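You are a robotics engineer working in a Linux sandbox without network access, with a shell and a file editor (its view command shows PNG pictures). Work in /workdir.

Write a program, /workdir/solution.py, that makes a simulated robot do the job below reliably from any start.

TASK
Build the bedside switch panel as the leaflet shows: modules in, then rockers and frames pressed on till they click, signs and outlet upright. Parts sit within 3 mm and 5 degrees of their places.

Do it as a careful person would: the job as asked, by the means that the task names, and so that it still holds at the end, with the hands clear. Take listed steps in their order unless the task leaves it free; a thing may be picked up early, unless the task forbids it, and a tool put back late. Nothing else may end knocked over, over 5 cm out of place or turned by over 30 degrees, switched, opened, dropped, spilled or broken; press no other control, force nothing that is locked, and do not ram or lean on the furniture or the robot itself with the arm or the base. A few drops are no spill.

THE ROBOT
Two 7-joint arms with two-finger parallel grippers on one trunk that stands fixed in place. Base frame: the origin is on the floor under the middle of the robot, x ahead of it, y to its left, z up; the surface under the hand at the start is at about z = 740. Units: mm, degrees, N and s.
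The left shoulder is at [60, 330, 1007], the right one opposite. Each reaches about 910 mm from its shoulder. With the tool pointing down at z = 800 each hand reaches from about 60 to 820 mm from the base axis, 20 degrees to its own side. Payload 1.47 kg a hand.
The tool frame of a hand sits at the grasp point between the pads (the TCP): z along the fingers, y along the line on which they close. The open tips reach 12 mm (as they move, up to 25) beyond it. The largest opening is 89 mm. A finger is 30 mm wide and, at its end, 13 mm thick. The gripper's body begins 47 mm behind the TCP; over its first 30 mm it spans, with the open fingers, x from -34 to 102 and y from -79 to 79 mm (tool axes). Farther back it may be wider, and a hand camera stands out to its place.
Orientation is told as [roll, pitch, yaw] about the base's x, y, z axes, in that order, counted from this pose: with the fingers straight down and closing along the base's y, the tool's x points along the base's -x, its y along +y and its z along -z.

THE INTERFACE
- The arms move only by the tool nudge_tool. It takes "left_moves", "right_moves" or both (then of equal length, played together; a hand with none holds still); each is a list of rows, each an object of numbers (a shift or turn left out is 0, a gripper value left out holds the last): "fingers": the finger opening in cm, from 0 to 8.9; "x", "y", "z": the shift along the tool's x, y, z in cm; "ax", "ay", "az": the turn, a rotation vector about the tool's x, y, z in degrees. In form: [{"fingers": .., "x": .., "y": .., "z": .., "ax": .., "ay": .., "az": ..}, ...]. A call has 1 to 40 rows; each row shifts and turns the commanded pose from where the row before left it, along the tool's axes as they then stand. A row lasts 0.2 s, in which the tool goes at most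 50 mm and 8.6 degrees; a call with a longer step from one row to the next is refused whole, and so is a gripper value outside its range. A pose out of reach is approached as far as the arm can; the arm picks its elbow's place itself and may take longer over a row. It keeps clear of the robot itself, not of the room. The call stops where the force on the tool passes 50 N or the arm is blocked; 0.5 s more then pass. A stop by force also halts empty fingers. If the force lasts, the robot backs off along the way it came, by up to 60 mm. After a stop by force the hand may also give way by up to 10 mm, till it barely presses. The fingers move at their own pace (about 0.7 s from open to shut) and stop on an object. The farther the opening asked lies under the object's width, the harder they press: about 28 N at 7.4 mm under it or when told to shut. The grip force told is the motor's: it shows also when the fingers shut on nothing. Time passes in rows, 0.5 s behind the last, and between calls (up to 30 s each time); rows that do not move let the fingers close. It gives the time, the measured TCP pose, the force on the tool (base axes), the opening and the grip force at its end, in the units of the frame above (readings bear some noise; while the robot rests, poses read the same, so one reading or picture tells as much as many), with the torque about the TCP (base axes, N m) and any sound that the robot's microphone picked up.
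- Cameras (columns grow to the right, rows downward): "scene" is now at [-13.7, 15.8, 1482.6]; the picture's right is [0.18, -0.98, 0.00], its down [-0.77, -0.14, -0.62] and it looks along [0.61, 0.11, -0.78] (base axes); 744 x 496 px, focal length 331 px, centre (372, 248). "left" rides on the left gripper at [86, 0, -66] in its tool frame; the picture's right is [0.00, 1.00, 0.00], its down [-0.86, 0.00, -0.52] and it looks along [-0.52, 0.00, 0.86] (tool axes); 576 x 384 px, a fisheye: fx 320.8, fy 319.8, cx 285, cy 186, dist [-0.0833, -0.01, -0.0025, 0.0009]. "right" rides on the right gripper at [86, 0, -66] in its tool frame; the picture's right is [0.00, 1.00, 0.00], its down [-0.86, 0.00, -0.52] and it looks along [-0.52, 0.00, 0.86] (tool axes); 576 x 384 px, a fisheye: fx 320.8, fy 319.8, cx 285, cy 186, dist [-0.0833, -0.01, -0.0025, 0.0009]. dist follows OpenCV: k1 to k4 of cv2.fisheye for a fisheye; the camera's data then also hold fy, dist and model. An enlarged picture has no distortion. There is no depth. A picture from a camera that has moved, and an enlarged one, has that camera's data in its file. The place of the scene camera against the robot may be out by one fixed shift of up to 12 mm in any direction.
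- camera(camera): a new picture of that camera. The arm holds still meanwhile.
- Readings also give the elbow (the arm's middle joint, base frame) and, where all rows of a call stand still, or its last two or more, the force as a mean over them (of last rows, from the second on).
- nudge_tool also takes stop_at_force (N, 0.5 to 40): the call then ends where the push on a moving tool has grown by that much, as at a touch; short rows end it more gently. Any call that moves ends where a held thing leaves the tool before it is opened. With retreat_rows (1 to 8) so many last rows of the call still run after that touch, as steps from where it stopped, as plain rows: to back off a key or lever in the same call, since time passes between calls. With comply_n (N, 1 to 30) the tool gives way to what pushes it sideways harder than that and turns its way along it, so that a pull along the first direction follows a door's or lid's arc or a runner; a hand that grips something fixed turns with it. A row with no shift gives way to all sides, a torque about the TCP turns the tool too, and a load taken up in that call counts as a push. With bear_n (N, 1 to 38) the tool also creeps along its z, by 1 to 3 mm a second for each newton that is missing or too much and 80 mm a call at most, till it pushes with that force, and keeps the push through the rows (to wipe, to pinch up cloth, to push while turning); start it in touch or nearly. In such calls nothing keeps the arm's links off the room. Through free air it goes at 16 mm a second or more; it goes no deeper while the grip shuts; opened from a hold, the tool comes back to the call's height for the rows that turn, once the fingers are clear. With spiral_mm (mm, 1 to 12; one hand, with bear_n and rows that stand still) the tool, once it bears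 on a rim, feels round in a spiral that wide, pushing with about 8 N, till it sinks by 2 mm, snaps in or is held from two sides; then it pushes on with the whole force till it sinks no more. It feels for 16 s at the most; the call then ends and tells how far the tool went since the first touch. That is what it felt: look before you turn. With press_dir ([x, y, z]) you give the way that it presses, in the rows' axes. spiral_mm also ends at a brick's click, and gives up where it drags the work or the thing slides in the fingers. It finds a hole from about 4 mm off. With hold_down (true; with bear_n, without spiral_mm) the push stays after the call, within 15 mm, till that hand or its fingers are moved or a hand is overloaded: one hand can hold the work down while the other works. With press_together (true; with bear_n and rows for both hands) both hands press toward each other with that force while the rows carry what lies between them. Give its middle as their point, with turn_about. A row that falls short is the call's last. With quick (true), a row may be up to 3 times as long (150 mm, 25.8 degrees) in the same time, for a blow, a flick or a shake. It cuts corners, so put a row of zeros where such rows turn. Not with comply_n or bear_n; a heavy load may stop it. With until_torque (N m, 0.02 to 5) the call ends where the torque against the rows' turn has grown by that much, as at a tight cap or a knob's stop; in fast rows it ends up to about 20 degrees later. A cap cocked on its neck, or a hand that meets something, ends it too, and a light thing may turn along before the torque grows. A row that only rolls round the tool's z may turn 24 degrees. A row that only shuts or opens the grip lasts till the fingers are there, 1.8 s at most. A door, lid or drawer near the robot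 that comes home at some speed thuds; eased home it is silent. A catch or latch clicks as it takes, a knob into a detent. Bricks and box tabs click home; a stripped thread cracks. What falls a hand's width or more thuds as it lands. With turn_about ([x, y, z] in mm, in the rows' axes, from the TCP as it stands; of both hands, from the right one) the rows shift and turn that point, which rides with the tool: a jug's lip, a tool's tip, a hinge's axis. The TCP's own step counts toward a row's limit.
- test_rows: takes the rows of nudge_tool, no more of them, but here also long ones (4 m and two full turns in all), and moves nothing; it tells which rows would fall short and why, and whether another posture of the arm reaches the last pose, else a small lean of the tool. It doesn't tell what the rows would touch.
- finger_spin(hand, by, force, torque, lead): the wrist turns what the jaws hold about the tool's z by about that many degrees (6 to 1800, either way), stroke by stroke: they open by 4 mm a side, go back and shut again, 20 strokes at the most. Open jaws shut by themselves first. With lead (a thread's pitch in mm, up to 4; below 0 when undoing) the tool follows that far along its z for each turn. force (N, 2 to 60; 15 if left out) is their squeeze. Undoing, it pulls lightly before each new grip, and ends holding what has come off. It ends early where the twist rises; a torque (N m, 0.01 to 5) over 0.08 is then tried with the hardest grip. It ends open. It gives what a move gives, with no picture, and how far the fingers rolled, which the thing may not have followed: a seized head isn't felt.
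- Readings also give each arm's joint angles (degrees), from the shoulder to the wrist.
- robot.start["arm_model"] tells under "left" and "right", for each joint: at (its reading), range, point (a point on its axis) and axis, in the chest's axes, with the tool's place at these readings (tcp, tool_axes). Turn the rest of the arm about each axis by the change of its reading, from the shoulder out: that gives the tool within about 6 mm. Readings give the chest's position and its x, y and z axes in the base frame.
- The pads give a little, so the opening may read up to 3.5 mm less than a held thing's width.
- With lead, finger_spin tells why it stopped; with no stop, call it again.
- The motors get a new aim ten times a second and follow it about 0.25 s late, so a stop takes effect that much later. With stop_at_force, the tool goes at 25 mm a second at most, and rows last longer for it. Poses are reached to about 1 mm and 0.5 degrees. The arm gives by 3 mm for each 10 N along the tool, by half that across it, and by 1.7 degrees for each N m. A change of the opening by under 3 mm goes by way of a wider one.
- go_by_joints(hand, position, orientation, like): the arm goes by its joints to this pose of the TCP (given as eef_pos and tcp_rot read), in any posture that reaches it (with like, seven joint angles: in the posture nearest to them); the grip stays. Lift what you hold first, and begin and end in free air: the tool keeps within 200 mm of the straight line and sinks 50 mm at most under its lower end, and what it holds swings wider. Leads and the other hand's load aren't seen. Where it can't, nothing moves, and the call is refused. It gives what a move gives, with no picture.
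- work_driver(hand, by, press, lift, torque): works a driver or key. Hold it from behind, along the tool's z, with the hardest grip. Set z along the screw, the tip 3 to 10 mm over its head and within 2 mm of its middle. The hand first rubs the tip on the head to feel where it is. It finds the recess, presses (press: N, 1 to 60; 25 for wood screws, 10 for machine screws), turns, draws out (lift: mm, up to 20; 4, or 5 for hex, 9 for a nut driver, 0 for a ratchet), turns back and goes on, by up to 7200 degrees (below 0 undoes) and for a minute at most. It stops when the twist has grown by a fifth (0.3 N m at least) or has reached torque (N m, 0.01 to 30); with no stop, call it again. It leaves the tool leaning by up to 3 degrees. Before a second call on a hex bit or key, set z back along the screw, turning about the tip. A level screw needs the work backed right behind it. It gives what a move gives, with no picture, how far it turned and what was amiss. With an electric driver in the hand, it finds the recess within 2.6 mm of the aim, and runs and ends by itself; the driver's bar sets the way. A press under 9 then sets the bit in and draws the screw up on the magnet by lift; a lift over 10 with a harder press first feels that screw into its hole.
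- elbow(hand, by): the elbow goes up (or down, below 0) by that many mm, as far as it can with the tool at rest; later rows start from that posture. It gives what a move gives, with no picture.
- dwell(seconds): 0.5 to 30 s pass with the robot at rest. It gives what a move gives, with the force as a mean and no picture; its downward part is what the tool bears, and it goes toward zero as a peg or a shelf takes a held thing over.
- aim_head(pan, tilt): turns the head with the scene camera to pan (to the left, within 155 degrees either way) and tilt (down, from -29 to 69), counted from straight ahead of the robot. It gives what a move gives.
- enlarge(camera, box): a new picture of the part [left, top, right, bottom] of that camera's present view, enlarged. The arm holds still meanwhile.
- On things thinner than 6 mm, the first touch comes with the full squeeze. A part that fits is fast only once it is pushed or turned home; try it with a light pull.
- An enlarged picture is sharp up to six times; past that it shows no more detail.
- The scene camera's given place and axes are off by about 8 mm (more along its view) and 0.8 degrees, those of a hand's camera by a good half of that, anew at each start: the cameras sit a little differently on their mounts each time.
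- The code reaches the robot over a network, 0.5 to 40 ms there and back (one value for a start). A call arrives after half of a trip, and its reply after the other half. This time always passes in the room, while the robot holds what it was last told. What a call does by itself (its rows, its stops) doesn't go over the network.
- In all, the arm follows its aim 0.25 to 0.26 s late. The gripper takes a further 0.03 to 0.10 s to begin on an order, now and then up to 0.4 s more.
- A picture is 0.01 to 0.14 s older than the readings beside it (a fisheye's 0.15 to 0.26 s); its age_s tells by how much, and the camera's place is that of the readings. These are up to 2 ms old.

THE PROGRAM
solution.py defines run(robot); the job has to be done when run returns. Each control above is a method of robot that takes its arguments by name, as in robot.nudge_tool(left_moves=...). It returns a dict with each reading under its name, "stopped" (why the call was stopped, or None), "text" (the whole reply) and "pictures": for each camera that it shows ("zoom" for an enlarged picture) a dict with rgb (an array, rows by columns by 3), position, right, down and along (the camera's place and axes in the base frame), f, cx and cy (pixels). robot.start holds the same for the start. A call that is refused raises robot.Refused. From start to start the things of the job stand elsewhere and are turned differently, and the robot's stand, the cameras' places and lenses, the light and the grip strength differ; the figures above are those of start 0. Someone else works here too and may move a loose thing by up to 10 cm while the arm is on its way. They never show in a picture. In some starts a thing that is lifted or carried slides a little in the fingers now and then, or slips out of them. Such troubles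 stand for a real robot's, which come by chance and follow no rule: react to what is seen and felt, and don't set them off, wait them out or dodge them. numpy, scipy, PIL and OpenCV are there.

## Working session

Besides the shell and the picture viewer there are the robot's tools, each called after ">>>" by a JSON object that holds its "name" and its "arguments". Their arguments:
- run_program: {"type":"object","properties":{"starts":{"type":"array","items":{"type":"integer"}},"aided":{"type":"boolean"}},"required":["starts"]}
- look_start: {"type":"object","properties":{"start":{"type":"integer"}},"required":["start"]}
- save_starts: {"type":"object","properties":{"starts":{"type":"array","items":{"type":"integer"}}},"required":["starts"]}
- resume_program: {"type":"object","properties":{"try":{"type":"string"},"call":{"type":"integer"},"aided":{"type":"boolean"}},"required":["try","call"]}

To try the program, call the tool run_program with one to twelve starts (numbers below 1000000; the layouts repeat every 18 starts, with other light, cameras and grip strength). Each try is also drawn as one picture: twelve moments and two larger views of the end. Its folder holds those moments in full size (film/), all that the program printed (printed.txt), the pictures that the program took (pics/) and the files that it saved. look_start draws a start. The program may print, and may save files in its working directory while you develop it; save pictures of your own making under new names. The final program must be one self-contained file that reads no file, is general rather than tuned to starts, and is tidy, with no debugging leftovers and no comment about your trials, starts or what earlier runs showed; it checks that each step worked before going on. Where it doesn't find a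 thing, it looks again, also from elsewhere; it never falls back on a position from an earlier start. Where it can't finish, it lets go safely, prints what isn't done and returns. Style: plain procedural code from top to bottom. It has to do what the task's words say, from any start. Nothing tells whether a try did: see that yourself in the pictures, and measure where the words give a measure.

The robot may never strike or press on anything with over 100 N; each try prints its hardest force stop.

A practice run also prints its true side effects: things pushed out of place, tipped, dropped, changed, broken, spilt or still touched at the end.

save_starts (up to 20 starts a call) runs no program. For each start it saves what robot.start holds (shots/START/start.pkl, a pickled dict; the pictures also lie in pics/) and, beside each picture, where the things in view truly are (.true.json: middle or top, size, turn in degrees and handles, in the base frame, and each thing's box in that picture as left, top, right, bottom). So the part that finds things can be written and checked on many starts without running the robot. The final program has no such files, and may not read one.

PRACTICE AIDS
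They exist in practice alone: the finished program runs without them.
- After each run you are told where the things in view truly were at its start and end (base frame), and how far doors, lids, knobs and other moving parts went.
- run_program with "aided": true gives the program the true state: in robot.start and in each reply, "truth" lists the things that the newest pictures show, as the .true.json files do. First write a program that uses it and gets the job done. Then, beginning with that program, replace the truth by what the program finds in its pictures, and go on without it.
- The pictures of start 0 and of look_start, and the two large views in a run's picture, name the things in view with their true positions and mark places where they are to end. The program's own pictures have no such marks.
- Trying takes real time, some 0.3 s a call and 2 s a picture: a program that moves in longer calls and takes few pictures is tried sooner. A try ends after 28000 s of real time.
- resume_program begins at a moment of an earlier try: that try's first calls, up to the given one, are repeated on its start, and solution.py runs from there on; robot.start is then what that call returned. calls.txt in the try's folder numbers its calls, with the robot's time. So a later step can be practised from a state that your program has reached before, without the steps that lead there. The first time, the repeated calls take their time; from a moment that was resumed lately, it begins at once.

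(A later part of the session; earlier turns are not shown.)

```bash
cd /workdir; cat src/07*.py
```

```text
# ---------------------------------------------------------------- planning grips

PALM = np.array([block(72, 162, -77, -44), block(38, 40, -86, -44, 86), block(120, 112, -200, -85, -8),
                 block(130, 130, -310, -200)])
TABLE_BODY = block(4000, 4000, 0, TABLE_TOP)
TILTS = (-28, -14, 0, 14, 28, 42, 55)


def gaps(poses, blocks, things):
    """For each pose of the blocks, how far they keep from the things; below 0 they overlap."""
    result = np.full(len(poses), np.inf)
    middles, halves = blocks.mean(1), np.ptp(blocks, axis=1) / 2
    for at, others in things:
        others = np.asarray(others)
        relative = inverse(at) @ poses
        own = relative[:, :3, :3].transpose(0, 2, 1)
        crossed = np.cross(np.eye(3)[:, None], own[:, None]).reshape(-1, 9, 3) + 1e-7
        normals = np.concatenate([np.broadcast_to(np.eye(3), own.shape), own, crossed / length(crossed)[..., None]], 1)
        normals = normals.transpose(0, 2, 1)
        apart = ((middles @ own + relative[:, None, :3, 3]) @ normals)[:, :, None] - (others.mean(1) @ normals)[:, None]
        spans = (halves @ np.abs(own @ normals))[:, :, None] + (np.ptp(others, axis=1) / 2 @ np.abs(normals))[:, None]
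        result = np.minimum(result, (np.abs(apart) - spans).max(3).min((1, 2)))
    return result


def seated(job):
    return [(job.panel @ seat.at, SHAPES[seat.kind].hull) for seat in job.done]


def surroundings(job, part):
    """What a hand has to keep off while it handles a part, and spots on the mat with the room around them."""
    others = [(other.at, SHAPES[other.kind].hull) for other in job.loose if other is not part] + job.blocked
    scene = Record(things=others + [(job.leaflet, [LEAFLET_BODY + [[-3, 0, 0], [3, 3, 3]]])],
                   panel=[(job.panel, [PANEL_BODY])] + seated(job),
                   floors=[(np.eye(4), [TABLE_BODY]), (job.mat, [MAT_BODY + [[-2, -2, 0], [2, 2, 0]]])], stands={})
    grid = moved(job.mat, np.array(list(itertools.product(range(-348, 349, 12), range(-120, 121, 12), [2]))))
    room = gaps(np.array([pose(spot) for spot in grid]), block(0, 0, 0, 0)[None], scene.things + scene.panel)
    chosen = []
    for k in np.argsort(length(grid - job.panel[:3, 3]) / 1000 - np.minimum(room, 60)):
        if room[k] > 18 and (length(grid[chosen] - grid[k]) > 35).all():
            chosen.append(k)
    scene.spots, scene.room = grid[chosen], room[chosen]
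    return scene


def clearance(scene, poses, width, opening, on_panel=False):
    """For each pose of a hand that closes on a width: how far it keeps from the things, and from the floors."""
    fingers = finger_blocks(width, opening)
    things, floors = (scene.things, scene.floors + scene.panel) if on_panel else (scene.things + scene.panel, scene.floors)
    middle, spread = poses[:, :3, 3].mean(0), np.ptp(poses[:, :2, 3], axis=0).max()

    def near(reach):
        return [(at, blocks) for at, blocks in things if length(at[:2, 3] - middle[:2]) < reach + spread + np.abs(blocks).max()]

    return (np.minimum(gaps(poses, fingers, near(110)), gaps(poses, PALM, near(230) + floors)),
            gaps(poses, fingers, floors))


def reach_left(hand, poses):
    """For each tool pose, how much farther the arm could stretch; below 0 it or its wrist cannot get there."""
    fingers, outward = poses[:, :3, 2], (poses[:, :3, 3] - SHOULDERS[hand]) * [1, 1, 0]
    distance = length(outward)
    outward = outward / distance[:, None]
    lean_out, lean_aside = (fingers * outward).sum(1), np.cross(outward, fingers)[:, 2]
    back = fingers * lean_out[:, None] - outward
    wrist = poses[:, :3, 3] - 247 * fingers + 76 * back / length(back)[:, None] - SHOULDERS[hand]
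    stretch = np.maximum(length(wrist), length(wrist + Z * 85))
    rolled = (poses[:, :3, 0] * outward).sum(1) < -0.85 * length(poses[:, :2, 0])
    awkward = rolled | (np.abs(lean_aside) > np.where(lean_out > 0.4, 0.35, 0.55)) | (lean_out < -0.55)
    return np.where(awkward, -1, np.minimum(643 - stretch, distance - 170 - 300 * np.maximum(lean_out, 0)))


def ease(job, hand, poses):
    """How comfortable tool poses are for an arm; minus infinity for those that it cannot take."""
    left = reach_left(hand, poses)
    for at in job.out_of_reach[hand]:
        left[(length((poses - at)[:, :2, 3]) < 25) & ((poses[:, :3, :3] * at[:3, :3]).sum((1, 2)) > 2.8)] = -1
    return np.where(left > 0, ramp(left, 0, 60) + 0.5 * (hand == job.hand), -np.inf)


def twist(job, hand, poses):
    """A toll on turning a hand far from how it stands."""
    return 0.4 * (1 - poses[:, :3, 0] @ job.aim[hand][:3, 0])


def on_panel(job, part):
    return bool(inside(job.panel, PANEL_BODY, moved(part.at, SHAPES[part.kind].middle)))


def straight_plans(job, scene, part, seat, margin):
    """Ways to take a part by its ends, square, and carry it straight to its seat; the best first."""
    thing = SHAPES[part.kind]
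    if angle_between(part.at[:3, 2], Z) > 20:
        return []
    handle = thing.handles[0][0]
    width = np.ptp(handle[:, 1])
    choices = np.array(list(itertools.product((0,) if seat.offset else (0, -3, 3), (1.4, 2.9), (0, 180))))
    grips = np.array([pose((seat.offset + shift, 0, handle[0, 2] + rise + fingertip(width)), turn(Z * roll) @ TOOL_DOWN)
                      for shift, rise, roll in choices])
    ends = job.panel @ seat.at @ grips
    found = []
    for spin, play in itertools.product((0, 180) if thing.family in ("module", "frame") else (0,), (12, 7)):
        at, opening = part.at @ pose(axes=turn(Z * spin)), min(width + play, WIDEST)
        beside, below = clearance(scene, at @ grips, width, opening, on_panel(job, part))
        merits = 2 * ramp(beside, 0, 5) + play / 10 - np.abs(choices[:, 0]) / 4 - choices[:, 1]
        for hand in SIDES:
            rolls = np.array([[posture(hand, one)[1] for one in poses] for poses in (at @ grips, ends)])
            totals = merits + ease(job, hand, at @ grips) + ease(job, hand, ends) - twist(job, hand, at @ grips)
            totals -= np.abs(rolls[0] - rolls[1]) / 200 + ramp(np.abs(rolls).max(0), 115, 150)
            totals = np.where((beside > margin) & (below > 0.4), totals, -np.inf)
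            best = totals.argmax()
            found.append(Record(merit=totals[best], hand=hand, grip=at @ grips[best], held=inverse(grips[best]),
                                width=width, opening=opening, slim=False, end=ends[best], rest=None))
    return best_first(found)


def best_first(plans):
    return sorted((plan for plan in plans if np.isfinite(plan.merit)), key=lambda plan: -plan.merit)


def upper_side(at):
    """The axis of a part, with its sign, that points up the most."""
    axis = np.abs(at[2, :3]).argmax()
    return np.eye(3)[axis] * np.sign(at[2, axis])


def holds(job, scene, part, margin):
    """Sets of like ways to take hold of a part: for each handle, side and tilt, the tool poses and their merits."""
    thing = SHAPES[part.kind]
    its_floor = [(pose(Z * (lowest(thing, part.at) - TABLE_TOP)), [TABLE_BODY])]
    sideways = (-4, 0, 4) if thing.family == "frame" else range(-14, 15, 2)
    shifts = np.array([(x, 0, z) for x in sideways for z in (-12, -8, -5, -3, -1.2, 3)])
    for (handle, axis), side, skew in itertools.product(thing.handles, (1, -1), (0,) if margin > 2 else (0, -12, 12)):
        across, size = side * part.at[:3, axis], np.ptp(handle, axis=0)
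        if abs(across[2]) > 0.68:
            continue
        ahead = np.cross(across, -Z) / length(across[:2])
        upright = pose(moved(part.at, handle.mean(0)), np.array([ahead, across, np.cross(ahead, across)]).T @ turn(X * skew))
        counts = np.where(np.arange(3) == axis, 1, np.ceil(size)).astype(int)
        face = moved(part.at, handle[0] + (np.indices(counts).reshape(3, -1).T + 0.5) / counts * size)
        face += across * size[axis] / 2 * np.sign(across @ upright[:3, 2]) * -1
        bottom = moved(inverse(upright), face)[:, 2].max() + 0.5
        width, opening = size[axis], min(size[axis] + 10, WIDEST)
        for tilt in TILTS:
            poses = np.tile(upright @ pose(axes=turn(Y * tilt)), (len(shifts), 1, 1))
            tips = moved(upright, shifts + Z * (bottom - 15 * abs(math.sin(math.radians(tilt)))))
            poses[:, :3, 3] = tips - poses[0, :3, 2] * fingertip(width)
            local = (face - tips[:, None]) @ poses[0, :3, :3]
            areas = ((np.abs(local[..., 0]) < 15) & (np.abs(local[..., 2] + 17) < 17)).mean(1) * size.prod() / width
            use = (areas > 30) & (np.maximum(*(reach_left(hand, poses) for hand in SIDES)) > 0)
            if not use.any():
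                continue
            poses, areas = poses[use], areas[use]
            beside, below = clearance(scene, poses, width, opening, on_panel(job, part))
            below = np.minimum(below, gaps(poses, finger_blocks(width, width), its_floor))
            merits = 3 * np.sqrt(ramp(areas, 20, 140)) + 2 * ramp(beside, 0, 6) + ramp(below, 0, 5)
            merits -= np.abs(shifts[use, 0]) / 30 + steepness(tilt) + (opening - width < 6) + abs(across[2]) + abs(skew) / 12
            use = (beside > margin) & (below > 0.8)
            if use.any():
                yield Record(poses=poses[use], merits=merits[use], areas=areas[use], width=width, opening=opening)


def steepness(tilt):
    return max(tilt, -2 * tilt) ** 2 / 3000


def set_downs(thing, held, up):
    """Tilts of the tool at which a held part, when let go, settles with a side up; each with a toll."""
    toward = held[:3, :3] @ up
    if abs(toward[1]) > 0.3:
        return []
    exact = math.degrees(math.atan2(toward[0], -toward[2]))
    size = np.ptp(thing.corners, axis=0)
    tipping = math.degrees(math.atan2(np.abs(np.cross(held[1, :3], up)) @ size - 2.6, np.abs(up) @ size))
    tilts = [(exact + share * tipping, 2 * abs(share)) for share in (0, -0.3, 0.3, -0.55, 0.55)]
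    return [(tilt, toll + steepness(tilt)) for tilt, toll in tilts if TILTS[0] - 2 < tilt < TILTS[-1] + 2]


def hang(thing, helds, width, tilt):
    """For each hold, with the tool at a tilt: how far the part hangs under the TCP, and under the fingers."""
    tilted = pose(axes=TOOL_DOWN @ turn(Y * tilt))
    rows = (tilted @ helds)[..., 2, :]
    bottom = (rows[..., :3] @ thing.corners.T).min(-1) + rows[..., 3]
    return -bottom, moved(tilted, corners(finger_blocks(width, width)))[:, 2].min() - bottom


def regrips(job, scene, part, margin, shift):
    """Ways to take a part and set it down more nearly face up or, if a shift will do, just elsewhere; best first."""
    thing, now = SHAPES[part.kind], upper_side(part.at)
    ups = [up for up in np.concatenate([np.eye(3), -np.eye(3)]) if up @ Z > now @ Z or shift and up @ now > 0]
    found = []
    for hold in holds(job, scene, part, margin) if ups else ():
        helds = np.linalg.inv(hold.poses) @ part.at
        for up, hand in itertools.product(ups, SIDES):
            for tilt, toll in set_downs(thing, helds[0], up):
                free = hang(thing, helds, hold.width, tilt)[1]
                merits = hold.merits + ramp(free, -2, 4) + ease(job, hand, hold.poses) - twist(job, hand, hold.poses)
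                merits = np.where(free > -2, merits, -np.inf)
                best = merits.argmax()
                found.append(Record(merit=merits[best] - toll + 10 * (up @ Z), hand=hand, grip=hold.poses[best],
                                    held=helds[best], width=hold.width, opening=hold.opening,
                                    slim=hold.areas[best] < 60, tilt=tilt, up=up))
    return best_first(found)


def put_downs(job, scene, part, seat, plan):
    """The plan of a regrip, completed in turn by each place on the mat where it can end; the best first."""
    thing, hand, goal = SHAPES[part.kind], plan.hand, (job.panel @ seat.at)[:3, 3]
    rolls = np.arange(-135, 136, 15)
    if hand not in scene.stands:
        scene.stands[hand] = np.array([[tool_pose(hand, spot, roll) for roll in rolls] for spot in scene.spots])
    ends = scene.stands[hand] @ pose(axes=turn(Y * plan.tilt))
    ends[..., :3, 3] -= ends[..., :3, :3] @ moved(plan.held, thing.middle)
    under_tcp, under_fingers = hang(thing, plan.held, plan.width, plan.tilt)
    ends[..., 2, 3] = MAT_TOP + under_tcp - min(under_fingers, 0)
    outward = {one: (scene.spots - SHOULDERS[one])[:, :2] for one in SIDES}
    merits = 2 * ramp(scene.room, 20, 60) - (length(scene.spots - part.at[:3, 3]) + length(scene.spots - goal)) / 400
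    merits = merits[:, None] + ease(job, hand, ends.reshape(-1, 4, 4)).reshape(-1, len(rolls)) - np.abs(rolls) / 200
    if plan.up @ Z > 0:
        takers = [length(outward[one]) for one in SIDES if length((goal - SHOULDERS[one])[:2]) < 710]
        merits += 10 * ramp(np.min(takers or [length(outward[hand])], 0), 715, 670)[:, None]
    else:
        leaning = scene.stands[hand][:, len(rolls) // 2] @ pose(Z * -14, turn(Y * TILTS[-1])) @ pose(Z * -24)
        merits += (3 * (gaps(leaning, PALM, scene.things + scene.panel) > 3) + 2 * ramp(length(outward[hand]), 640, 560))[:, None]
        hinges = (ends @ plan.held)[..., :2, 0 if plan.up @ Y else 1]
        merits -= 5 * np.abs((hinges * outward[hand][:, None]).sum(2)) / length(outward[hand])[:, None]
    order = [k for k in np.argsort(-merits.ravel())[:120] if np.isfinite(merits.flat[k])]
    if order:
        ends, merits = ends.reshape(-1, 4, 4)[order], merits.ravel()[order]
        room = np.minimum(clearance(scene, ends, plan.width, plan.opening)[0],
                          gaps(ends @ plan.held, thing.hull, scene.things + scene.panel) - 3)
        for k in np.argsort(-merits - 2 * ramp(room, 4, 14)):
            if room[k] > 4:
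                yield Record(**{**vars(plan), "end": ends[k], "rest": come_to_rest(thing, ends[k] @ plan.held, plan.up)})


def come_to_rest(thing, at, up):
    """The pose in which a part ends that is let go on one edge and falls flat, with a side up."""
    axis = np.cross(at[:3, :3] @ up, Z)
    points = moved(at, thing.corners)
    edge = points[points[:, 2].argmin()]
    fall = turn(axis / (length(axis) + 1e-9) * angle_between(at[:3, :3] @ up, Z))
    rest = pose(edge, fall) @ pose(-edge) @ at
    return shifted(rest, Z * (MAT_TOP - lowest(thing, rest)))


def detours(job, scene, part, seat, margin, shift):
    """Ways to take a part to a spot on the mat from where it can go on to its seat; the best first."""
    dead_ends = []
    for regrip in regrips(job, scene, part, margin, shift)[:40 if shift else 6]:
        fresh = (plan for plan in put_downs(job, scene, part, seat, regrip)
                 if not any(alike(plan.rest, other, 30, 40) for other in dead_ends))
        for plan in itertools.islice(fresh, 3):
            later = Record(kind=part.kind, at=plan.rest)
            if straight_plans(job, scene, later, seat, 2.5) or any(detours(job, scene, later, seat, 2.5, False)):
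                yield plan
                break
            dead_ends.append(plan.rest)
        if len(dead_ends) > (20 if shift else 3):
            return


def choose_plan(job, part, seat, only_aside=False):
    """The best next step for a part, with as much room around the fingers as can be had; None if there is none."""
    scene = surroundings(job, part)
    for margin in (2.5, 0.5, -1.5):
        straight = [] if only_aside else straight_plans(job, scene, part, seat, margin)
        for plan in itertools.chain(straight, detours(job, scene, part, seat, margin, True)):
            if sum(alike(plan.grip, grip, 8, 12) for grip in part.failures) < 2:
                return plan
    return None
```

```bash
cd /workdir; cat src/08*.py src/09*.py
```

```text
# ---------------------------------------------------------------- handling

CARRY_HEIGHT = 816.0
NOTHING = np.zeros((0, 3))


def overhang(at, load=NOTHING):
    """How far the fingers, or the corners of what they hold, hang under the TCP."""
    return -(np.concatenate([corners(finger_blocks(50, 50)), load]) @ at[2, :3]).min()


def route(job, hand, start, target, load):
    """Poses by which a tool crosses from over one pose to over another, above all the parts and clear of the leaflet."""
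    height = CARRY_HEIGHT + max(overhang(start, load), overhang(target, load))
    first, last = (shifted(at, Z * max(height - at[2, 3], 0)) for at in (start, target))
    leaflet, back = [(job.leaflet, [LEAFLET_BODY])], -100 * job.mat[:3, 1]
    wanted = min(gaps(np.array([first, last]), PALM, leaflet).min() - 2, 25)
    for stops in ([], [shifted(first, back)], [shifted(last, back)], [shifted(first, back), shifted(last, back)]):
        way = [first, *stops, last]
        if gaps(np.concatenate([path(hand, *leg, 30) for leg in zip(way, way[1:])]), PALM, leaflet).min() > wanted:
            break
    return way


def holding(job, hand, width):
    return abs(opening_of(job, hand) - width) < 3.6


def travel(job, hand, target, load=NOTHING):
    """Takes a tool, open or with a load, to a pose or as near over it as is safe. Tells whether it got there."""
    width = opening_of(job, hand) if len(load) else WIDEST
    for _ in range(3):
        first, *way = route(job, hand, job.aim[hand], target, load)
        if not alike(first, job.aim[hand], 3, 1):
            glide(job, hand, first, step=25)
        if not len(load) and opening_of(job, hand) < WIDEST - 3:
            set_fingers(job, hand, WIDEST)
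        for stop in way:
            if holding(job, hand, width):
                swing(job, hand, stop)
        if not holding(job, hand, width):
            return False
        if alike(tool(job, hand), way[-1], 5, 3):
            return True
    job.out_of_reach[hand].append(target)
    return False


def lower(job, hand, target, step=5.0, force=6.0):
    """Goes down to a pose, or till the tool meets something. Gives the height that is left."""
    glide(job, hand, target, step=step, stop_at_force=force)
    return tool(job, hand)[2, 3] - target[2, 3]


def rise(job, hand, height, step=15.0):
    """Straight up. After a push the aim of the arm lies deeper than the tool, so it may take a second go."""
    goal = tool(job, hand)[2, 3] + height
    for _ in range(3):
        job.aim[hand] = tool(job, hand)
        if goal - job.aim[hand][2, 3] > 4:
            glide(job, hand, shifted(job.aim[hand], Z * (goal - job.aim[hand][2, 3])), step=step)


def rest(job):
    if job.hand:
        travel(job, job.hand, rest_pose(job.hand))
        job.hand = None


def take_over(job, hand):
    if job.hand != hand:
        rest(job)
        job.hand = hand


def over_grip(plan):
    """Where a hand waits to look at the part that it is about to take: drawn back, and with its camera not low."""
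    tilt = math.degrees(math.asin(plan.grip[2, 0]))
    tips = plan.grip @ pose(Z * 20, turn(Y * -min(tilt, 0)))
    return shifted(tips @ pose(Z * -105), Z * 85 * (1 - math.cos(math.radians(max(tilt, 0)))))


def overlook(job, spot, distance, roll=0):
    """A hand and a pose for it from which its camera looks down on a spot."""
    def merit(hand, at, tilt):
        room = gaps(at[None], PALM, [(job.leaflet, [LEAFLET_BODY])])[0]
        return (max(ease(job, hand, at[None])[0], -9) - 9 * (room < 15) - abs(tilt - 20) / 50
                - length(spot - SHOULDERS[hand]) / 1000 - abs(posture(hand, at)[1] - roll) / 60)

    choices = [(hand, tool_pose(hand, spot, own_roll) @ pose(axes=turn(Y * tilt)) @ pose(Z * -distance), tilt)
               for hand in SIDES for tilt in (20, 5, 35) for own_roll in (roll, roll - 60, roll + 60)]
    return max(choices, key=lambda one: merit(*one))[:2]


def forget(job, part):
    job.loose = [one for one in job.loose if one is not part]


def is_known(job, part):
    return any(one is part for one in job.loose)


def examine(job, part, plan=None):
    """Measures a part from where a plan starts and, in doubt, from other sides. Forgets it if it is not there."""
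    start, hint = part.at, None
    for roll in (0, 45, -45):
        spot = moved(part.at, SHAPES[part.kind].middle)
        hand, hover = (plan.hand, over_grip(plan)) if plan and not roll else overlook(job, spot, 130, roll)
        take_over(job, hand)
        travel(job, hand, hover)
        found = inspect(job, hand, part)
        likely = found.quality > 0.3 and found.agreement > 0.6
        if beyond_doubt(found) or likely and hint and alike(found.at, hint.at, 3, 8):
            part.kind, part.at, part.sure, part.fallen = found.kind, found.at, True, False
            return True
        if likely:
            hint, part.at = found, found.at
        elif roll and not hint:
            break
    job.phantoms += [] if part.sure else [(part.kind, start)]
    forget(job, part)
    return False


def take(job, part, plan):
    """Grips a part as planned. Gives its pose in the tool's frame, or None with the hand clear again."""
    hand, grip = plan.hand, plan.grip
    clear = max(PANEL_TOP + 14 - grip[2, 3] + overhang(grip), 18)
    glide(job, hand, shifted(grip, Z * (clear + 8)), opening=plan.opening)
    settle(job, hand, shifted(grip, Z * clear), 1.2)
    if plan.opening - plan.width < 6 and lower(job, hand, shifted(grip, Z * 17)) < 3:
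        settle(job, hand, shifted(grip, Z * 15), 0.5)
    if plan.slim:
        lower(job, hand, shifted(grip, Z * 3))
        lower(job, hand, shifted(grip, Z * -3), 1.0, 4.0)
        glide(job, hand, shifted(job.aim[hand], Z * 1.5))
    else:
        lower(job, hand, grip)
    if tool(job, hand)[2, 3] - grip[2, 3] < 3.5:
        set_fingers(job, hand, plan.width - SQUEEZE)
        if holding(job, hand, plan.width):
            held = inverse(tool(job, hand)) @ grip @ plan.held
            held[1, 3] = plan.held[1, 3]
            return held
        set_fingers(job, hand, plan.opening)
    rise(job, hand, 40)
    part.failures.append(grip)
    return None


def mark_dropped(job, hand, part):
    """Notes that a part has left the fingers, and looks where it landed."""
    below = moved(tool(job, hand), Z * 20)
    part.at = levelled(pose(below), ground(job, below))
    part.fallen = True
    print("A", part.kind, "slipped out of the fingers.")
    examine(job, part)


def put_down(job, part, seat, plan):
    """Sets a held part down on the mat, where planned or, if something is in the way, elsewhere."""
    thing, hand = SHAPES[part.kind], plan.hand
    for attempt in range(4):
        arrived = travel(job, hand, plan.end, moved(plan.held, thing.corners))
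        left = lower(job, hand, shifted(plan.end, Z * 6)) + 6 if arrived else math.inf
        if left < 8:
            lower(job, hand, shifted(plan.end, Z * -6), 2.0, 4.0)
        if not holding(job, hand, plan.width):
            return mark_dropped(job, hand, part)
        if left < 8 or attempt == 3:
            break
        job.blocked.append((plan.rest, thing.hull))
        plan = next(put_downs(job, surroundings(job, part), part, seat, plan), plan)
    set_fingers(job, hand, plan.opening + 4 * (plan.opening < 80))
    part.at, part.failures = plan.rest, []
    rise(job, hand, 35)


def line_up(job, hand, part, seat, plan):
    """Brings a held part just over its seat by sight. Gives the seat's pose, or None if the part cannot go in so."""
    thing = SHAPES[part.kind]
    for look in range(4):
        guess = tool(job, hand) @ plan.held
        view = hand_view(job, hand, moved(guess, thing.middle), 340 if thing.family == "frame" else 280)
        at = sight_held(view, thing, guess)
        if at is None and not seat_doubted(job, seat):
            job.unseen.append(seat)
            return None
        at = guess if at is None else at
        plan.held = inverse(tool(job, hand)) @ at
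        view.screens.append((at, thing.hull))
        place = sight_seat(job, view, seat)
        if place is None:
            job.panel_lost = True
            return None
        fingers = corners(finger_blocks(plan.width, plan.width)[::2])
        tips = moved(inverse(plan.held), fingers[fingers[:, 2] > 0])
        crowded = seat.offset and tips[:, 0].mean() * np.sign(seat.offset) < abs(seat.offset) - 3
        if at[:3, 0] @ place[:3, 0] < 0 or crowded or tips[:, 2].min() + seat.at[2, 3] < -1.5:
            return None
        miss = inverse(place) @ at
        job.miss = miss  # DEBUG
        if length(miss[:2, 3]) < 0.3 + 0.2 * look and miss[2, 3] < seat.guided + 4 and length(turn_vector(miss)) < 1.5:
            break
        target = place @ pose(Z * (seat.guided + 2)) @ inverse(plan.held)
        if miss[2, 3] > seat.guided + 10:
            glide(job, hand, shifted(target, Z * 20))
            if lower(job, hand, shifted(target, Z * 4)) > 3:
                return None
        settle(job, hand, target, 0.35)
        if not holding(job, hand, plan.width):
            return None
    return place


def seat_doubted(job, seat):
    return any(one is seat for one in job.unseen)


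def press_home(job, hand, part, seat, plan, place):
    """Lowers a lined-up part into its seat, feeling for it if need be. Tells whether it got home."""
    must_click, clicks = SHAPES[part.kind].family in ("rocker", "frame"), job.clicks
    home = place @ inverse(plan.held)

    def gap():
        return (tool(job, hand) - home)[2, 3]

    def is_home():
        return job.clicks > clicks if must_click else gap() < 3.5

    def sink():
        lower(job, hand, shifted(job.aim[hand], Z * (-gap() - 2.5)), 1.5 if must_click else 2.5)

    sink()
    for force, options in ((6, {}), (8, {"spiral_mm": 2.5}), (14, {})):
        before = gap()
        if not is_home() and holding(job, hand, plan.width) and (before > 2 or not options):
            bear(job, hand, force, **options)
            if not is_home() and 2 < gap() < before - 2.5:
                sink()
    drag = (tool(job, hand) - home)[:3, 3] * (X + Y)
    if is_home() and length(drag) > 2.5:
        job.panel = shifted(job.panel, drag)
    return is_home()


def sits_well(job, hand, seat):
    """Whether a hand's view shows a module at its place in the panel."""
    thing = SHAPES[seat.kind]
    view = hand_view(job, hand, moved(job.panel @ seat.at, thing.middle + Z * 10))
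    fingers, view.screens = view.screens, view.screens + [(job.panel @ seat.at, thing.hull)]
    place = sight_seat(job, view, seat)
    if place is None:
        return False
    view.screens = fingers + [(place @ inverse(seat.at), assembly(job).blocks)]
    at = fit(thing, place, [view], (2, 1.2, 0.8, 0.5), (1, 1, 2, 1, 1, 1), pose(Z * 30))
    job.miss, job.note = inverse(place) @ at, agreement(view, thing, at, 0.7)  # DEBUG
    return alike(at @ pose(Z * 30), place @ pose(Z * 30), 2.2, 4) and agreement(view, thing, at, 0.7) > 0.55


def check_seat(job, seat):
    """Looks, in doubt from other sides too, whether a module that was let go sits in its seat."""
    for roll in (0, 70, -70):
        if roll:
            hand, hover = overlook(job, (job.panel @ seat.at)[:3, 3] + Z * 30, 90, roll)
            take_over(job, hand)
            travel(job, hand, hover)
        if sits_well(job, job.hand, seat):
            return True
    return False


def put_in(job, part, seat, plan):
    """Takes a held part to its seat and puts it in; if that fails, the part is set down on the mat."""
    thing, hand = SHAPES[part.kind], plan.hand
    if travel(job, hand, job.panel @ seat.at @ inverse(plan.held), moved(plan.held, thing.corners)):
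        for _ in range(3):
            place = line_up(job, hand, part, seat, plan) if holding(job, hand, plan.width) else None
            if place is None:
                break
            over = job.aim[hand]
            if press_home(job, hand, part, seat, plan, place):
                set_fingers(job, hand, plan.width + 12)
                rise(job, hand, 14, 7)
                rise(job, hand, 32)
                if thing.family in ("rocker", "frame") or check_seat(job, seat):
                    forget(job, part)
                    job.done.append(seat)
                else:
                    part.at, part.fallen = job.panel @ seat.at, True
                return
            rise(job, hand, max(over[2, 3] + 3 - tool(job, hand)[2, 3], 6), 4)
    if not holding(job, hand, plan.width):
        return mark_dropped(job, hand, part)
    part.failures.append(plan.grip)
    plan.up, plan.tilt = Z, min(set_downs(thing, plan.held, Z) or [(0, 0)], key=lambda one: one[1])[0]
    back = Record(**{**vars(plan), "end": plan.grip, "rest": part.at})
    put_down(job, part, seat, next(put_downs(job, surroundings(job, part), part, seat, plan), back))


# ---------------------------------------------------------------- the job

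def get_bearings(job):
    """Finds the panel, calibrates the cameras on it, and finds the mat, the leaflet and the parts."""
    call(job, "aim_head", pan=5, tilt=55)
    view = head_view(job)
    seen = panel_from_afar(view)
    if seen is None:
        return False
    job.panel = levelled(seen, PANEL_TOP)
    for hand in SIDES:
        own = calibrate(job, hand)
        swing(job, hand, rest_pose(hand))
        if own is None or hand != "left" and not alike(own, job.panel, 14, 1.5):
            return False
        job.panel = levelled(own, PANEL_TOP) if hand == "left" else job.panel
        change = job.panel @ inverse(own)
        job.bias[hand], job.aim[hand] = change @ job.bias[hand], change @ job.aim[hand]
    eye = job.panel @ inverse(seen) @ view.eye
    job.mount["scene"], view.eye = job.mount["scene"] @ inverse(view.eye) @ eye, eye
    view.white = job.white["scene"] = rail_colour(view, job.panel)
    job.mat = find_mat(view, job.panel)
    job.leaflet = find_leaflet(view, job.mat)[0]
    search(job, lambda: not missing_kinds(job), view, False)
    return True


def overview(job):
    """A view from the head with the arms at rest; it also tells where the panel is if that has been lost."""
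    rest(job)
    view = head_view(job)
    seen = panel_from_afar(view)
    if seen is not None and (job.panel_lost or not alike(seen, job.panel, 12, 3)):
        job.panel, job.panel_lost = levelled(seen, PANEL_TOP), False
    return view


def search(job, content, view, fallen=True):
    """Takes stock from a view of the head and then, till content, from the hands over place after place."""
    leads = take_stock(job, view, fallen)[:3]
    tour = [(-330, -80), (-380, 170), (-130, 170), (-80, -80), (80, -80), (330, -80), (380, 170), (130, 170)]
    seen = []
    for spot in leads + list(moved(job.mat, np.c_[tour, np.zeros(len(tour))])):
        if not content() and all(length(spot - other) > 70 for other in seen):
            seen.append(spot)
            hand, target = overlook(job, spot, 230)
            take_over(job, hand)
            if travel(job, hand, target):
                take_stock(job, hand_view(job, hand, spot, 384), True)


def candidate(job, seat):
    """The part to fetch for a seat: parts and seats of a kind are paired from left to right."""
    def leftward(at):
        return moved(inverse(job.panel), at[:3, 3])[0]

    parts = sorted((part for part in job.loose if part.kind == seat.kind), key=lambda part: leftward(part.at))
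    if not parts:
        kinds = [part.kind for part in job.loose]
        return next((part for part in job.loose if seat.kind in look_alikes(job, part) and not (part.sure and face_up(part))
                     and kinds.count(part.kind) > due_kinds(job).count(part.kind)), None)
    before = sum(one.kind == seat.kind and one.at[0, 3] < seat.at[0, 3] and not is_done(job, one)
                 for step in LEAFLET_STEPS for one in step)
    return parts[min(before, len(parts) - 1)]


def find_part(job, seat):
    if candidate(job, seat) is None:
        search(job, lambda: candidate(job, seat), overview(job))
    return candidate(job, seat)


def approach(job, part, seat, only_aside=False):
    """Takes a hand over a part, measures it, and gives the plan for it; None if it is gone or cannot be taken."""
    kind = part.kind
    plan = None if part.fallen else choose_plan(job, part, seat, only_aside)
    for look in range(4):
        if not examine(job, part, plan) or part.kind != kind:
            return None
        plan = choose_plan(job, part, seat, only_aside)
        if plan is None or plan.hand == job.hand and alike(over_grip(plan), job.aim[job.hand], 45, 35):
            return plan
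        if plan.hand == job.hand and look > 0 and travel(job, plan.hand, over_grip(plan)):
            return plan
    return None


def make_room(job, part):
    """Moves the nearest neighbour of a part that cannot be taken."""
    for other in sorted(job.loose, key=lambda one: length((one.at - part.at)[:3, 3]))[1:3]:
        seat = next(seat for step in LEAFLET_STEPS for seat in step if seat.kind == other.kind)
        job.blocked.append((pose(part.at[:3, 3]), [block(130, 130, -30, -10)]))
        plan = approach(job, other, seat, True)
        if plan:
            plan.held = take(job, other, plan)
            if plan.held is not None:
                return put_down(job, other, seat, plan)


def fill(job, seat):
    """Fetches a part for a seat and puts it in, by way of the mat where it has to be gripped anew."""
    part = None
    for _ in range(10):
        if job.panel_lost:
            overview(job)
        if not is_known(job, part) or part.kind != seat.kind:
            part = find_part(job, seat)
        if part is None:
            return
        kind, plan = part.kind, approach(job, part, seat)
        if kind != seat.kind and face_up(part):
            continue
        if plan:
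            plan.held = take(job, part, plan)
            if plan.held is not None:
                (put_in if plan.rest is None else put_down)(job, part, seat, plan)
        elif is_known(job, part) and part.kind == kind:
            make_room(job, part)
            part.failures = []
        if is_done(job, seat):
            return


def run(robot):
    job = Record(robot=robot, readings=dict(robot.start), clicks=0, hand=None, aim={}, loose=[], done=[], blocked=[],
                 bias={hand: np.eye(4) for hand in SIDES}, mount={name: np.eye(4) for name in (*SIDES, "scene")},
                 white={name: np.zeros(3) for name in (*SIDES, "scene")}, panel_lost=False, phantoms=[], unseen=[],
                 out_of_reach={hand: [] for hand in SIDES})
    for hand in SIDES:
        job.aim[hand] = tool(job, hand)
        go_by_joints(job, hand, rest_pose(hand)) or swing(job, hand, rest_pose(hand))
    if not any(get_bearings(job) for _ in range(3)):
        print("Not done: the panel was not found, so nothing was put in.")
        return
    for step in LEAFLET_STEPS:
        for seat in step + step:
            if not is_done(job, seat):
                fill(job, seat)
        if not all(is_done(job, seat) for seat in step):
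            break
    rest(job)
    print("Not done: " + ", ".join(due_kinds(job)) + "." if due_kinds(job) else "The panel is built.")
```

```bash
cd /workdir; cat dev/wrap.py dev/ed.py dev/v.py dev/solution_wrap.py; ls dev runs
```

```text
"""dev wrapper: logs what sol does"""
import sys,pickle,time,traceback,importlib.util,shutil,os
import numpy as np, cv2
cv2.setNumThreads(1)
np.set_printoptions(suppress=True,precision=1,linewidth=200)
def instrument(sol):
    S=sol; Z=S.Z; st=S.Record(job=None,n=0,calls=0,view=None,t0=time.time(),notes=[],cpu=time.process_time())
    log=open('log.txt','w',buffering=1); os.makedirs('v',exist_ok=True)
    def say(*a): print(f"{st.job.readings['time_s'] if st.job else 0:6.1f} c{st.calls}",*a,file=log)
    def note(*a): say('NOTE',*a); st.notes.append(' '.join(map(str,a)))
    def show(at): return 'None' if at is None else f"{at[:3,3].round(1)} y{S.bearing(at[:3,0]):.0f} u{(at[:3,2]*100).round().astype(int)}"
    def rel(at): return f"{at[:3,3].round(1)} r{S.turn_vector(at).round(1)}"
    def wrap(name,after=None,before=None):
        f=getattr(S,name)
        def g(*a,**k):
            b=before(*a,**k) if before else None
            t=time.process_time(); r=f(*a,**k); st.dt=time.process_time()-t; st.b=b
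            if after: after(r,*a,**k)
            return r
        setattr(S,name,g)
    def a_call(r,job,control,**k):
        st.job=job; st.calls+=1
        if job.readings['time_s']>1500 or len(st.notes)>70: raise SystemExit
        ex=[l for l in r['text'].split('\n') if not l.startswith(('left_','right_','chest','time_s','head pan')) and 'joints allow' not in l and l.strip()] if control not in('enlarge','camera') else []
        ex=[e.replace('the force on the tool changed by as much as was asked','TOUCH').split('; the commanded')[0] for e in ex]
        if ex:
            h=job.hand or 'left'; say('   ',control,ex,'F',job.readings[h+'_contact_force'],'op',job.readings[h+'_opening'])
            if any('limit' in e or 'reach' in e or 'blocked' in e or 'left the' in e or 'thud' in e for e in ex): note(ex[-1][:90])
    wrap('call',a_call)
    def snapshot(job): return {k:v for k,v in vars(job).items() if k not in('robot','readings')}
    def keep(view,job,**kw):
        st.n+=1; st.view=st.n
        im=np.nan_to_num(np.exp(view.image)-20).round().clip(0,255).astype(np.uint8)
        pickle.dump(dict(vars(view),image=cv2.imencode('.png',im)[1],job=snapshot(job),**kw),open(f'v/{st.n}.pkl','wb'))
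    wrap('hand_view',lambda v,job,hand,spot,*a: keep(v,job,hand=hand,spot=spot,tool=S.tool(job,hand),by=sys._getframe(2).f_code.co_name))
    wrap('head_view',lambda v,job: (keep(v,job,by='head'),say('head view',st.n)))
    def a_locate(r,job,kinds,view,spot,reach,guesses=(),fallen=False):
        say('  locate v',st.view,kinds[0],len(kinds),'reach',reach,'->',getattr(r,'kind',''),show(getattr(r,'at',None)),f'q{r.quality:.2f} a{r.agreement:.2f} {st.dt:.1f}s')
        pickle.dump((st.view,kinds,spot,reach,list(guesses),fallen,view.screens,view.white,r),open('v/locate.pkl','ab'))
    wrap('locate',a_locate)
    def a_stock(r,job,view,fallen):
        say('stock',len(job.loose),'missing',S.missing_kinds(job),f'{st.dt:.0f}s')
        if fallen or S.missing_kinds(job): note('stock v',st.view,'missing',S.missing_kinds(job))
    wrap('take_stock',a_stock)
    def a_plan(p,job,part,seat,*a):
        if p is None: note('no plan',part.kind,show(part.at),f'{st.dt:.1f}s'); return
        b=lambda at:f"roll{S.posture(p.hand,at)[1]:.0f} tilt{np.degrees(np.arcsin(at[2,0])):.0f}"
        say(' plan',part.kind,p.hand,f'w{p.width:.0f}/{p.opening:.0f}','slim'*bool(p.slim),b(p.grip),'->',b(p.end),'SEAT' if p.rest is None else show(p.rest),f'{st.dt:.1f}s')
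    wrap('choose_plan',a_plan)
    wrap('examine',lambda r,job,part,*a: say(' examine',r,part.kind,show(part.at),'moved',(part.at-st.b[1])[:3,3].round(1)) or (not r and note('gone',part.kind,'v',st.view)) or (part.kind!=st.b[0] and note('kind',st.b[0],'is',part.kind)),lambda job,part,*a:(part.kind,part.at))
    wrap('inspect',lambda r,job,hand,part: S.beyond_doubt(r) or note('doubt',part.kind,'v',st.view))
    wrap('go_by_joints',lambda r,job,hand,target,*a: r is None and note('refused',hand,show(target)))
    wrap('travel',lambda r,job,hand,target,*a: r or note('travel failed',hand,show(target)))
    wrap('take',lambda r,job,part,plan: say(' take',r is not None,'off',(S.tool(job,plan.hand)-plan.grip)[:3,3].round(1),'op',S.opening_of(job,plan.hand)) or (r is None and note('take failed',part.kind)))
    wrap('put_down',lambda r,job,part,seat,plan: say(' put down',part.kind,show(part.at)))
    wrap('lower',lambda r,job,hand,target,*a: say('   lower left',round(r,1),'xy',(S.tool(job,hand)-target)[:2,3].round(1)))
    def a_held(r,view,thing,guess):
        pickle.dump((st.view,[k for k,s in S.SHAPES.items() if s is thing][0],guess,view.screens,r),open('v/held.pkl','ab'))
        st.held=r; say('  held v',st.view,'None' if r is None else rel(S.inverse(guess)@r),f'q{getattr(view,"note",0):.2f}','in tool',None if r is None else (S.inverse(S.tool(st.job,st.job.hand))@r)[:3,3].round(1))
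        if r is None or not S.alike(r,guess,5,8): note('held v',st.view,'None' if r is None else rel(S.inverse(guess)@r))
    wrap('sight_held',a_held)
    def a_seat(r,job,view,seat):
        say('  seat','None' if r is None else rel(S.inverse(st.b)@r),f'a{getattr(job,"note",0):.2f}','' if r is None or st.held is None else 'MISS '+rel(S.inverse(r)@st.held)); st.held=None
        if r is None: note('seat not seen v',st.view)
    wrap('sight_seat',a_seat,lambda job,view,seat: job.panel@seat.at)
    wrap('line_up',lambda r,job,hand,part,*a: r is None and note('line_up refused',part.kind))
    wrap('bear',lambda r,job,hand,force,**k: note('spiral' if k else f'bear{force}'))
    wrap('press_home',lambda r,job,hand,part,seat,plan,place: say('  press',r,rel(S.inverse(place)@S.tool(job,hand)@plan.held)) or (not r and note('press failed',part.kind)))
    wrap('sits_well',lambda r,job,hand,seat: say('  sits',r,rel(job.miss),f'a{job.note:.2f}') or (not r and note('not sitting',seat.kind,'v',st.view)))
    wrap('mark_dropped',None,lambda job,hand,part: note('DROP',part.kind,show(S.tool(job,hand))))
    wrap('make_room',None,lambda job,part: note('make room',part.kind))
    wrap('fill',lambda r,job,seat: say('== END',seat.kind,S.is_done(job,seat),f'real {time.time()-st.t0:.0f} cpu {time.process_time()-st.cpu:.0f}'),lambda job,seat: say('== FILL',seat.kind,seat.at[0,3].round(1)))
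    wrap('get_bearings',lambda r,job: say('bearings',r,show(job.panel),'mat',rel(S.inverse(job.panel)@job.mat) if r else '',{h:rel(job.mount[h]) for h in job.mount},{h:(job.bias[h]@job.panel-job.panel)[:3,3].round(1) for h in job.bias}))
    return st,say
def run(robot):
    shutil.copy('/workdir/dev/sol.py','sol_used.py')
    spec=importlib.util.spec_from_file_location('sol','sol_used.py'); sol=importlib.util.module_from_spec(spec); spec.loader.exec_module(sol)
    st,say=instrument(sol)
    try: sol.run(robot)
    except SystemExit: say('ABORT'); print('ABORT')
    except Exception: say(traceback.format_exc()); print('CRASH',traceback.format_exc()[-500:])
    open('notes.txt','w').write('; '.join(st.notes)+'\n')
    print(f'real {time.time()-st.t0:.0f} cpu {time.process_time()-st.cpu:.0f};','; '.join(st.notes)[:60])
def edit(p,*pairs):
    p='/workdir/'+p; s=open(p).read()
    for a,b in zip(pairs[::2],pairs[1::2]):
        if isinstance(a,tuple):
            i=s.index(a[0]); j=s.index(a[1],i) if a[1] else len(s); s=s[:i]+b+s[j:]
        else:
            assert s.count(a)==1,(p,a,s.count(a)); s=s.replace(a,b)
    open(p,'w').write(s)
"""show stored views: v.py run n n n"""
from tools import *
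def load(run,n):
    d=pickle.load(open(glob.glob(f'/workdir/runs/{run}/v/{n}.pkl')[0],'rb'))
    d['image']=logarithm(cv2.imdecode(d['image'],1)); v=Record(**d); v.job=Record(**d['job']); return v
def locs(run):
    out=[]
    with open(f'/workdir/runs/{run}/v/locate.pkl','rb') as f:
        while True:
            try: out.append(pickle.load(f))
            except EOFError: return out
if __name__=='__main__':
    ims=[]
    for a in sys.argv[1:]:
        if not a.isdigit(): run=a; L=locs(run); continue
        v=load(run,a); im=rgb(v).copy()
        for l in L:
            if l[0]==int(a) and hasattr(l[-1],'at'): draw(im,v,SHAPES[l[-1].kind],l[-1].at,(255,0,255) if l[-1].quality>.4 else (0,255,255),r=.9)
        k=440/im.shape[0]; im=cv2.resize(im,None,fx=k,fy=k,interpolation=cv2.INTER_AREA)
        cv2.putText(im,f'{a} {v.by}',(3,14),0,.5,(255,255,0),1); ims.append(im)
    save('v.png',grid(ims,min(3,len(ims))))
import sys
sys.path.insert(0,'/workdir/dev')
from wrap import run
dev:
__pycache__
base.py
build.sh
cal0.py
crops.py
dims.py
ed.py
fk.py
leaf.py
lib0.py
mont.py
mos.py
p.sh
press.py
r2.py
rect.py
sol.py
solution_wrap.py
t1.py
t10.py
t11.py
t12.py
t13.py
t14.py
t15.py
t16.py
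t17.py
t18.py
t19.py
t2.py
t20.py
t21.py
t22.py
t23.py
t24.py
t25.py
t26.py
t3.py
t4.py
t5.py
t6.py
t7.py
t8.py
t9.py
tools.py
v.py
wrap.py

runs:
002_start1
003_start0
004_start0
006_start0
007_start0
008_start0
009_start0
010_start0
011_start18
011_start23
011_start30
012_start0
012_start1
012_start10
012_start11
012_start2
012_start3
012_start4
012_start5
012_start6
012_start7
012_start8
012_start9
013_start12
013_start13
013_start14
013_start15
013_start16
013_start17
014_start0
015_start16
015_start3
016_start16
017_start16
017_start3
018_start0
018_start14
018_start16
018_start3
019_start16
019_start3
020_start0
020_start11
020_start14
020_start2
021_start11
021_start13
021_start14
021_start15
021_start8
021_start9
```

```bash
cd /workdir; cat dev/tools.py; for r in runs/021*; do echo $r; cat $r/notes.txt; done
```

```text
import sys,glob,pickle,json,time
sys.path.insert(0,'/workdir/dev')
from sol import *
np.set_printoptions(suppress=True,precision=2,linewidth=170)
def scene(s):
    out,_=pickle.load(open(glob.glob(f'/workdir/runs/01[123]_start{s}/scene.pkl')[0],'rb'))
    tiles=out[1:]
    return stitched(view_of(out[0]),[view_of(t) for t in tiles])
def rgb(view,gain=0): return np.nan_to_num(np.exp(view.image+gain)-20).clip(0,255).astype(np.uint8)
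def draw(im,view,thing,at,col=(255,0,255),k=1,r=1):
    ok=in_sight(view,thing,at,thing.points)
    for u in project(view,moved(at,thing.points[ok])): cv2.circle(im,tuple(np.round(((u+.5)*k-.5)*16).astype(int).clip(-1e6,1e6).astype(int).tolist()),int(r*16),col,-1,cv2.LINE_AA,4)
def save(name,im): cv2.imwrite('/workdir/pics/'+name,np.ascontiguousarray(im[...,::-1]))
def grid(ims,cols):
    h=max(i.shape[0] for i in ims);w=max(i.shape[1] for i in ims); W=np.zeros((h*((len(ims)+cols-1)//cols),w*cols,3),np.uint8)
    for k,i in enumerate(ims): W[k//cols*h:k//cols*h+i.shape[0],k%cols*w:k%cols*w+i.shape[1]]=i
    return W
def truth(s):
    out=[]
    for c in ('scene','left','right'):
        for t in json.load(open(f'/workdir/shots/{s%18}/pics/000_{c}.true.json'))['things']:
            if not any(o['name']==t['name'] and o['centre']==t['centre'] for o in out): out.append(t)
    return out
def show(at): return f"{np.round(at[:3,3],1)} yaw {bearing(at[:3,0]):.1f} up {np.round(at[:3,2],2)}"
def aligned(s):
    v=scene(s); P,_=rough_panel(v)
    Q=fit(PANEL,P,[v],(8,6,4,3),(10,10,12,1,1,4)); Q=fit(PANEL,Q,[v],(2,1.5,1),(10,10,12,1,1,4))
    K=pose([Q[0,3],Q[1,3],PANEL_TOP],turn(Z*-90)); v.eye=K@inverse(Q)@v.eye
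    return v,K
def lines_shape(lines,counts,blocks=()):
    P=[];W=[];S=[]
    for (a,b),n in zip(lines,counts):
        a=np.array(a,float);b=np.array(b,float)
        P+=[a+(b-a)*(k+.5)/n for k in range(n)];W+=[(b-a)/length(b-a)]*n;S+=[length(b-a)/n]*n
    return Record(points=np.array(P),ways=np.array(W),shares=np.array(S),blocks=np.array(blocks).reshape(-1,2,3),corners=np.zeros((1,3)))
def rect(x0,x1,y0,y1,z): return [[(x0,y0,z),(x1,y0,z)],[(x0,y1,z),(x1,y1,z)],[(x0,y0,z),(x0,y1,z)],[(x1,y0,z),(x1,y1,z)]]
def fit_dims(fn,d0,cases,radii,sig=3,spacing=4):
    """fn(d)->(lines,blocks); cases=[(view,pose)] with fixed poses"""
    d=np.array(d0,float); counts=[max(1,round(length(np.subtract(b,a))/spacing)) for a,b in fn(d)[0]]
    for r in radii:
        sh=lines_shape(fn(d)[0],counts,fn(d)[1]); obs=[]
        for v,at in cases:
            p,n,w=match_edges(v,sh,at,r); idx=length(p[:,None]-sh.points).argmin(1) if len(p) else np.zeros(0,int); obs.append((idx,n,w))
        def res(e):
            P=lines_shape(fn(e)[0],counts).points
            return np.concatenate([((moved(at,P[i])-v.eye[:3,3])*n).sum(1)*np.sqrt(w/spacing) for (v,at),(i,n,w) in zip(cases,obs)]+[(e-d0)/sig*.2])
        d=least_squares(res,d,loss='cauchy',f_scale=r/3).x
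    return d,np.median(np.abs(res(d)))
def prepared(s):
    v=scene(s); v.eye,K=pickle.load(open(f'/tmp/al{s}.pkl','rb'))
    pts=np.array([(x+dx,y,0.) for x in BAYS for y in (-30,30) for dx in (-20,0,20)])
    v.white=np.nanmedian(sample(v.image,project(v,moved(K,pts))[None])[0],0)
    return v,Record(panel=K,mat=K@pose((0,82.4,-28)))
def logged(z): return Record(**{**z,'image':logarithm(z['image'])})
runs/021_start11
stopped in row 3 (left hand): the held thing left the tool; travel failed left [480.6 288.7 803. ] y90 u[   0    0 -100]; DROP wide module [585.5 342.4 857.4] y91 u[   0    0 -100]; bear6; spiral; stopped in row 3 (right hand): the held thing left the tool; travel failed right [ 560.1 -129.4  790.3] y22 u[ 73  29 -62]; DROP wide module [ 582.9 -122.   855.5] y22 u[-22  -9 -97]; bear6; bear6; bear6; spiral; bear6; bear14; press failed blue rocker; bear6; bear14; press failed blue rocker; bear6; bear6; spiral; bear6; spiral; bear14; press failed yellow rocker; bear6; spiral; bear14; press failed yellow rocker; bear6; spiral; bear14; press failed yellow rocker; bear6; spiral; bear14; press failed yellow rocker; bear6; spiral; bear14; press failed yellow rocker; bear6; spiral; bear14; press failed yellow rocker; bear6; spiral; bear14; bear6; spiral; held v 114 None; line_up refused frame
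runs/021_start13
bear6; spiral; bear6; spiral; bear6; spiral; bear6; take failed frame; bear6
runs/021_start14
refused left [284.  138.8 868.1] y-40 u[ 44 -37 -82]; left hand out of reach, approached as far as the arm can: row 6 (row 6: the arm would meet; bear6; spiral; bear6; bear6; bear14; press failed blue rocker; bear6; bear6; spiral; refused left [233.2 410.3 856.9] y-56 u[ 27 -17 -95]; left hand out of reach, approached as far as the arm can: row 3 (row 3: the arm would meet; doubt purple rocker v 78; doubt purple rocker v 79; gone purple rocker v 79; stock v 80 missing []; bear6; spiral; bear6; bear6
runs/021_start15
refused left [369.  227.5 874.9] y-18 u[ 54 -18 -82]; take failed wide module; kind narrow module is wide module; refused left [469.4 482.1 856.9] y36 u[ 64  46 -62]; bear6; spiral; bear6; spiral; stopped (left hand): the held thing left the tool; travel failed left [430.3  95.3 811.7] y90 u[   0    0 -100]; DROP yellow rocker [453.5  90.  844.7] y62 u[   0    1 -100]; doubt yellow rocker v 71; no plan yellow rocker [429.9  95.2 786.3] y89 u[  0 -12 -99] 3.8s; make room yellow rocker; no plan yellow rocker [429.9  95.2 786.3] y89 u[  0 -12 -99] 3.4s; take failed yellow rocker; doubt yellow rocker v 77; doubt yellow rocker v 79; take failed yellow rocker; doubt yellow rocker v 81; doubt yellow rocker v 83; take failed yellow rocker; no plan yellow rocker [430.6  94.7 784.1] y90 u[   0   -1 -100] 3.6s; make room yellow rocker; no plan yellow rocker [430.6  94.7 784.1] y90 u[   0   -1 -100] 3.9s; take failed yellow rocker; take failed yellow rocker; take failed yellow rocker; make room yellow rocker; take failed yellow rocker; doubt yellow rocker v 106; no plan yellow rocker [431.4  95.2 786.1] y-90 u[   1    0 -100] 4.2s; make room yellow rocker; no plan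 yellow rocker [431.4  95.2 786.1] y-90 u[   1    0 -100] 4.2s; no plan yellow rocker [431.3  94.9 786.3] y-90 u[   0   -2 -100] 3.1s; make room yellow rocker; no plan yellow rocker [431.3  94.9 786.3] y-90 u[   0   -2 -100] 2.9s; no plan yellow rocker [431.6  94.9 786.3] y-90 u[   0   -3 -100] 3.1s; make room yellow rocker; doubt frame v 112; no plan yellow rocker [431.6  94.9 786.3] y-90 u[   0   -3 -100] 4.0s; no plan yellow rocker [431.7  94.8 786.4] y-90 u[   0   -3 -100] 4.0s; make room yellow rocker; doubt frame v 116; doubt frame v 118; no plan yellow rocker [431.7  94.8 786.4] y-90 u[   0   -3 -100] 4.7s; no plan yellow rocker [431.7  94.8 786.4] y-90 u[  -1   -3 -100] 4.2s; make room yellow rocker; doubt frame v 121; doubt frame v 123; no plan yellow rocker [431.7  94.8 786.4] y-90 u[  -1   -3 -100] 4.9s; no plan yellow rocker [431.7  94.9 786.5] y-90 u[  -1   -4 -100] 5.7s; make room yellow rocker; no plan yellow rocker [431.7  94.9 786.5] y-90 u[  -1   -4 -100] 3.8s; no plan yellow rocker [431.7  94.9 786.6] y-90 u[  -1   -4 -100] 4.5s; make room yellow rocker; no plan yellow rocker [431.7  94.9 786.6] y-90 u[  -1   -4 -100] 4.7s; no plan yellow rocker [430.3  94.9 786.2] y-90 u[   0   -2 -100] 5.3s; make room yellow rocker; doubt frame v 130; doubt frame v 132
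runs/021_start8
refused left [276.2 186.6 866.9] y-34 u[ 48 -32 -82]; left hand out of reach, approached as far as the arm can: row 4 (row 4: the arm would meet; stock v 9 missing ['blue rocker']; stock v 10 missing []; bear6; spiral; bear6; spiral; line_up refused narrow module; bear6; spiral; bear6; spiral; bear6; bear14; press failed yellow rocker; bear6; spiral
runs/021_start9
bear6; spiral; bear6; spiral
```

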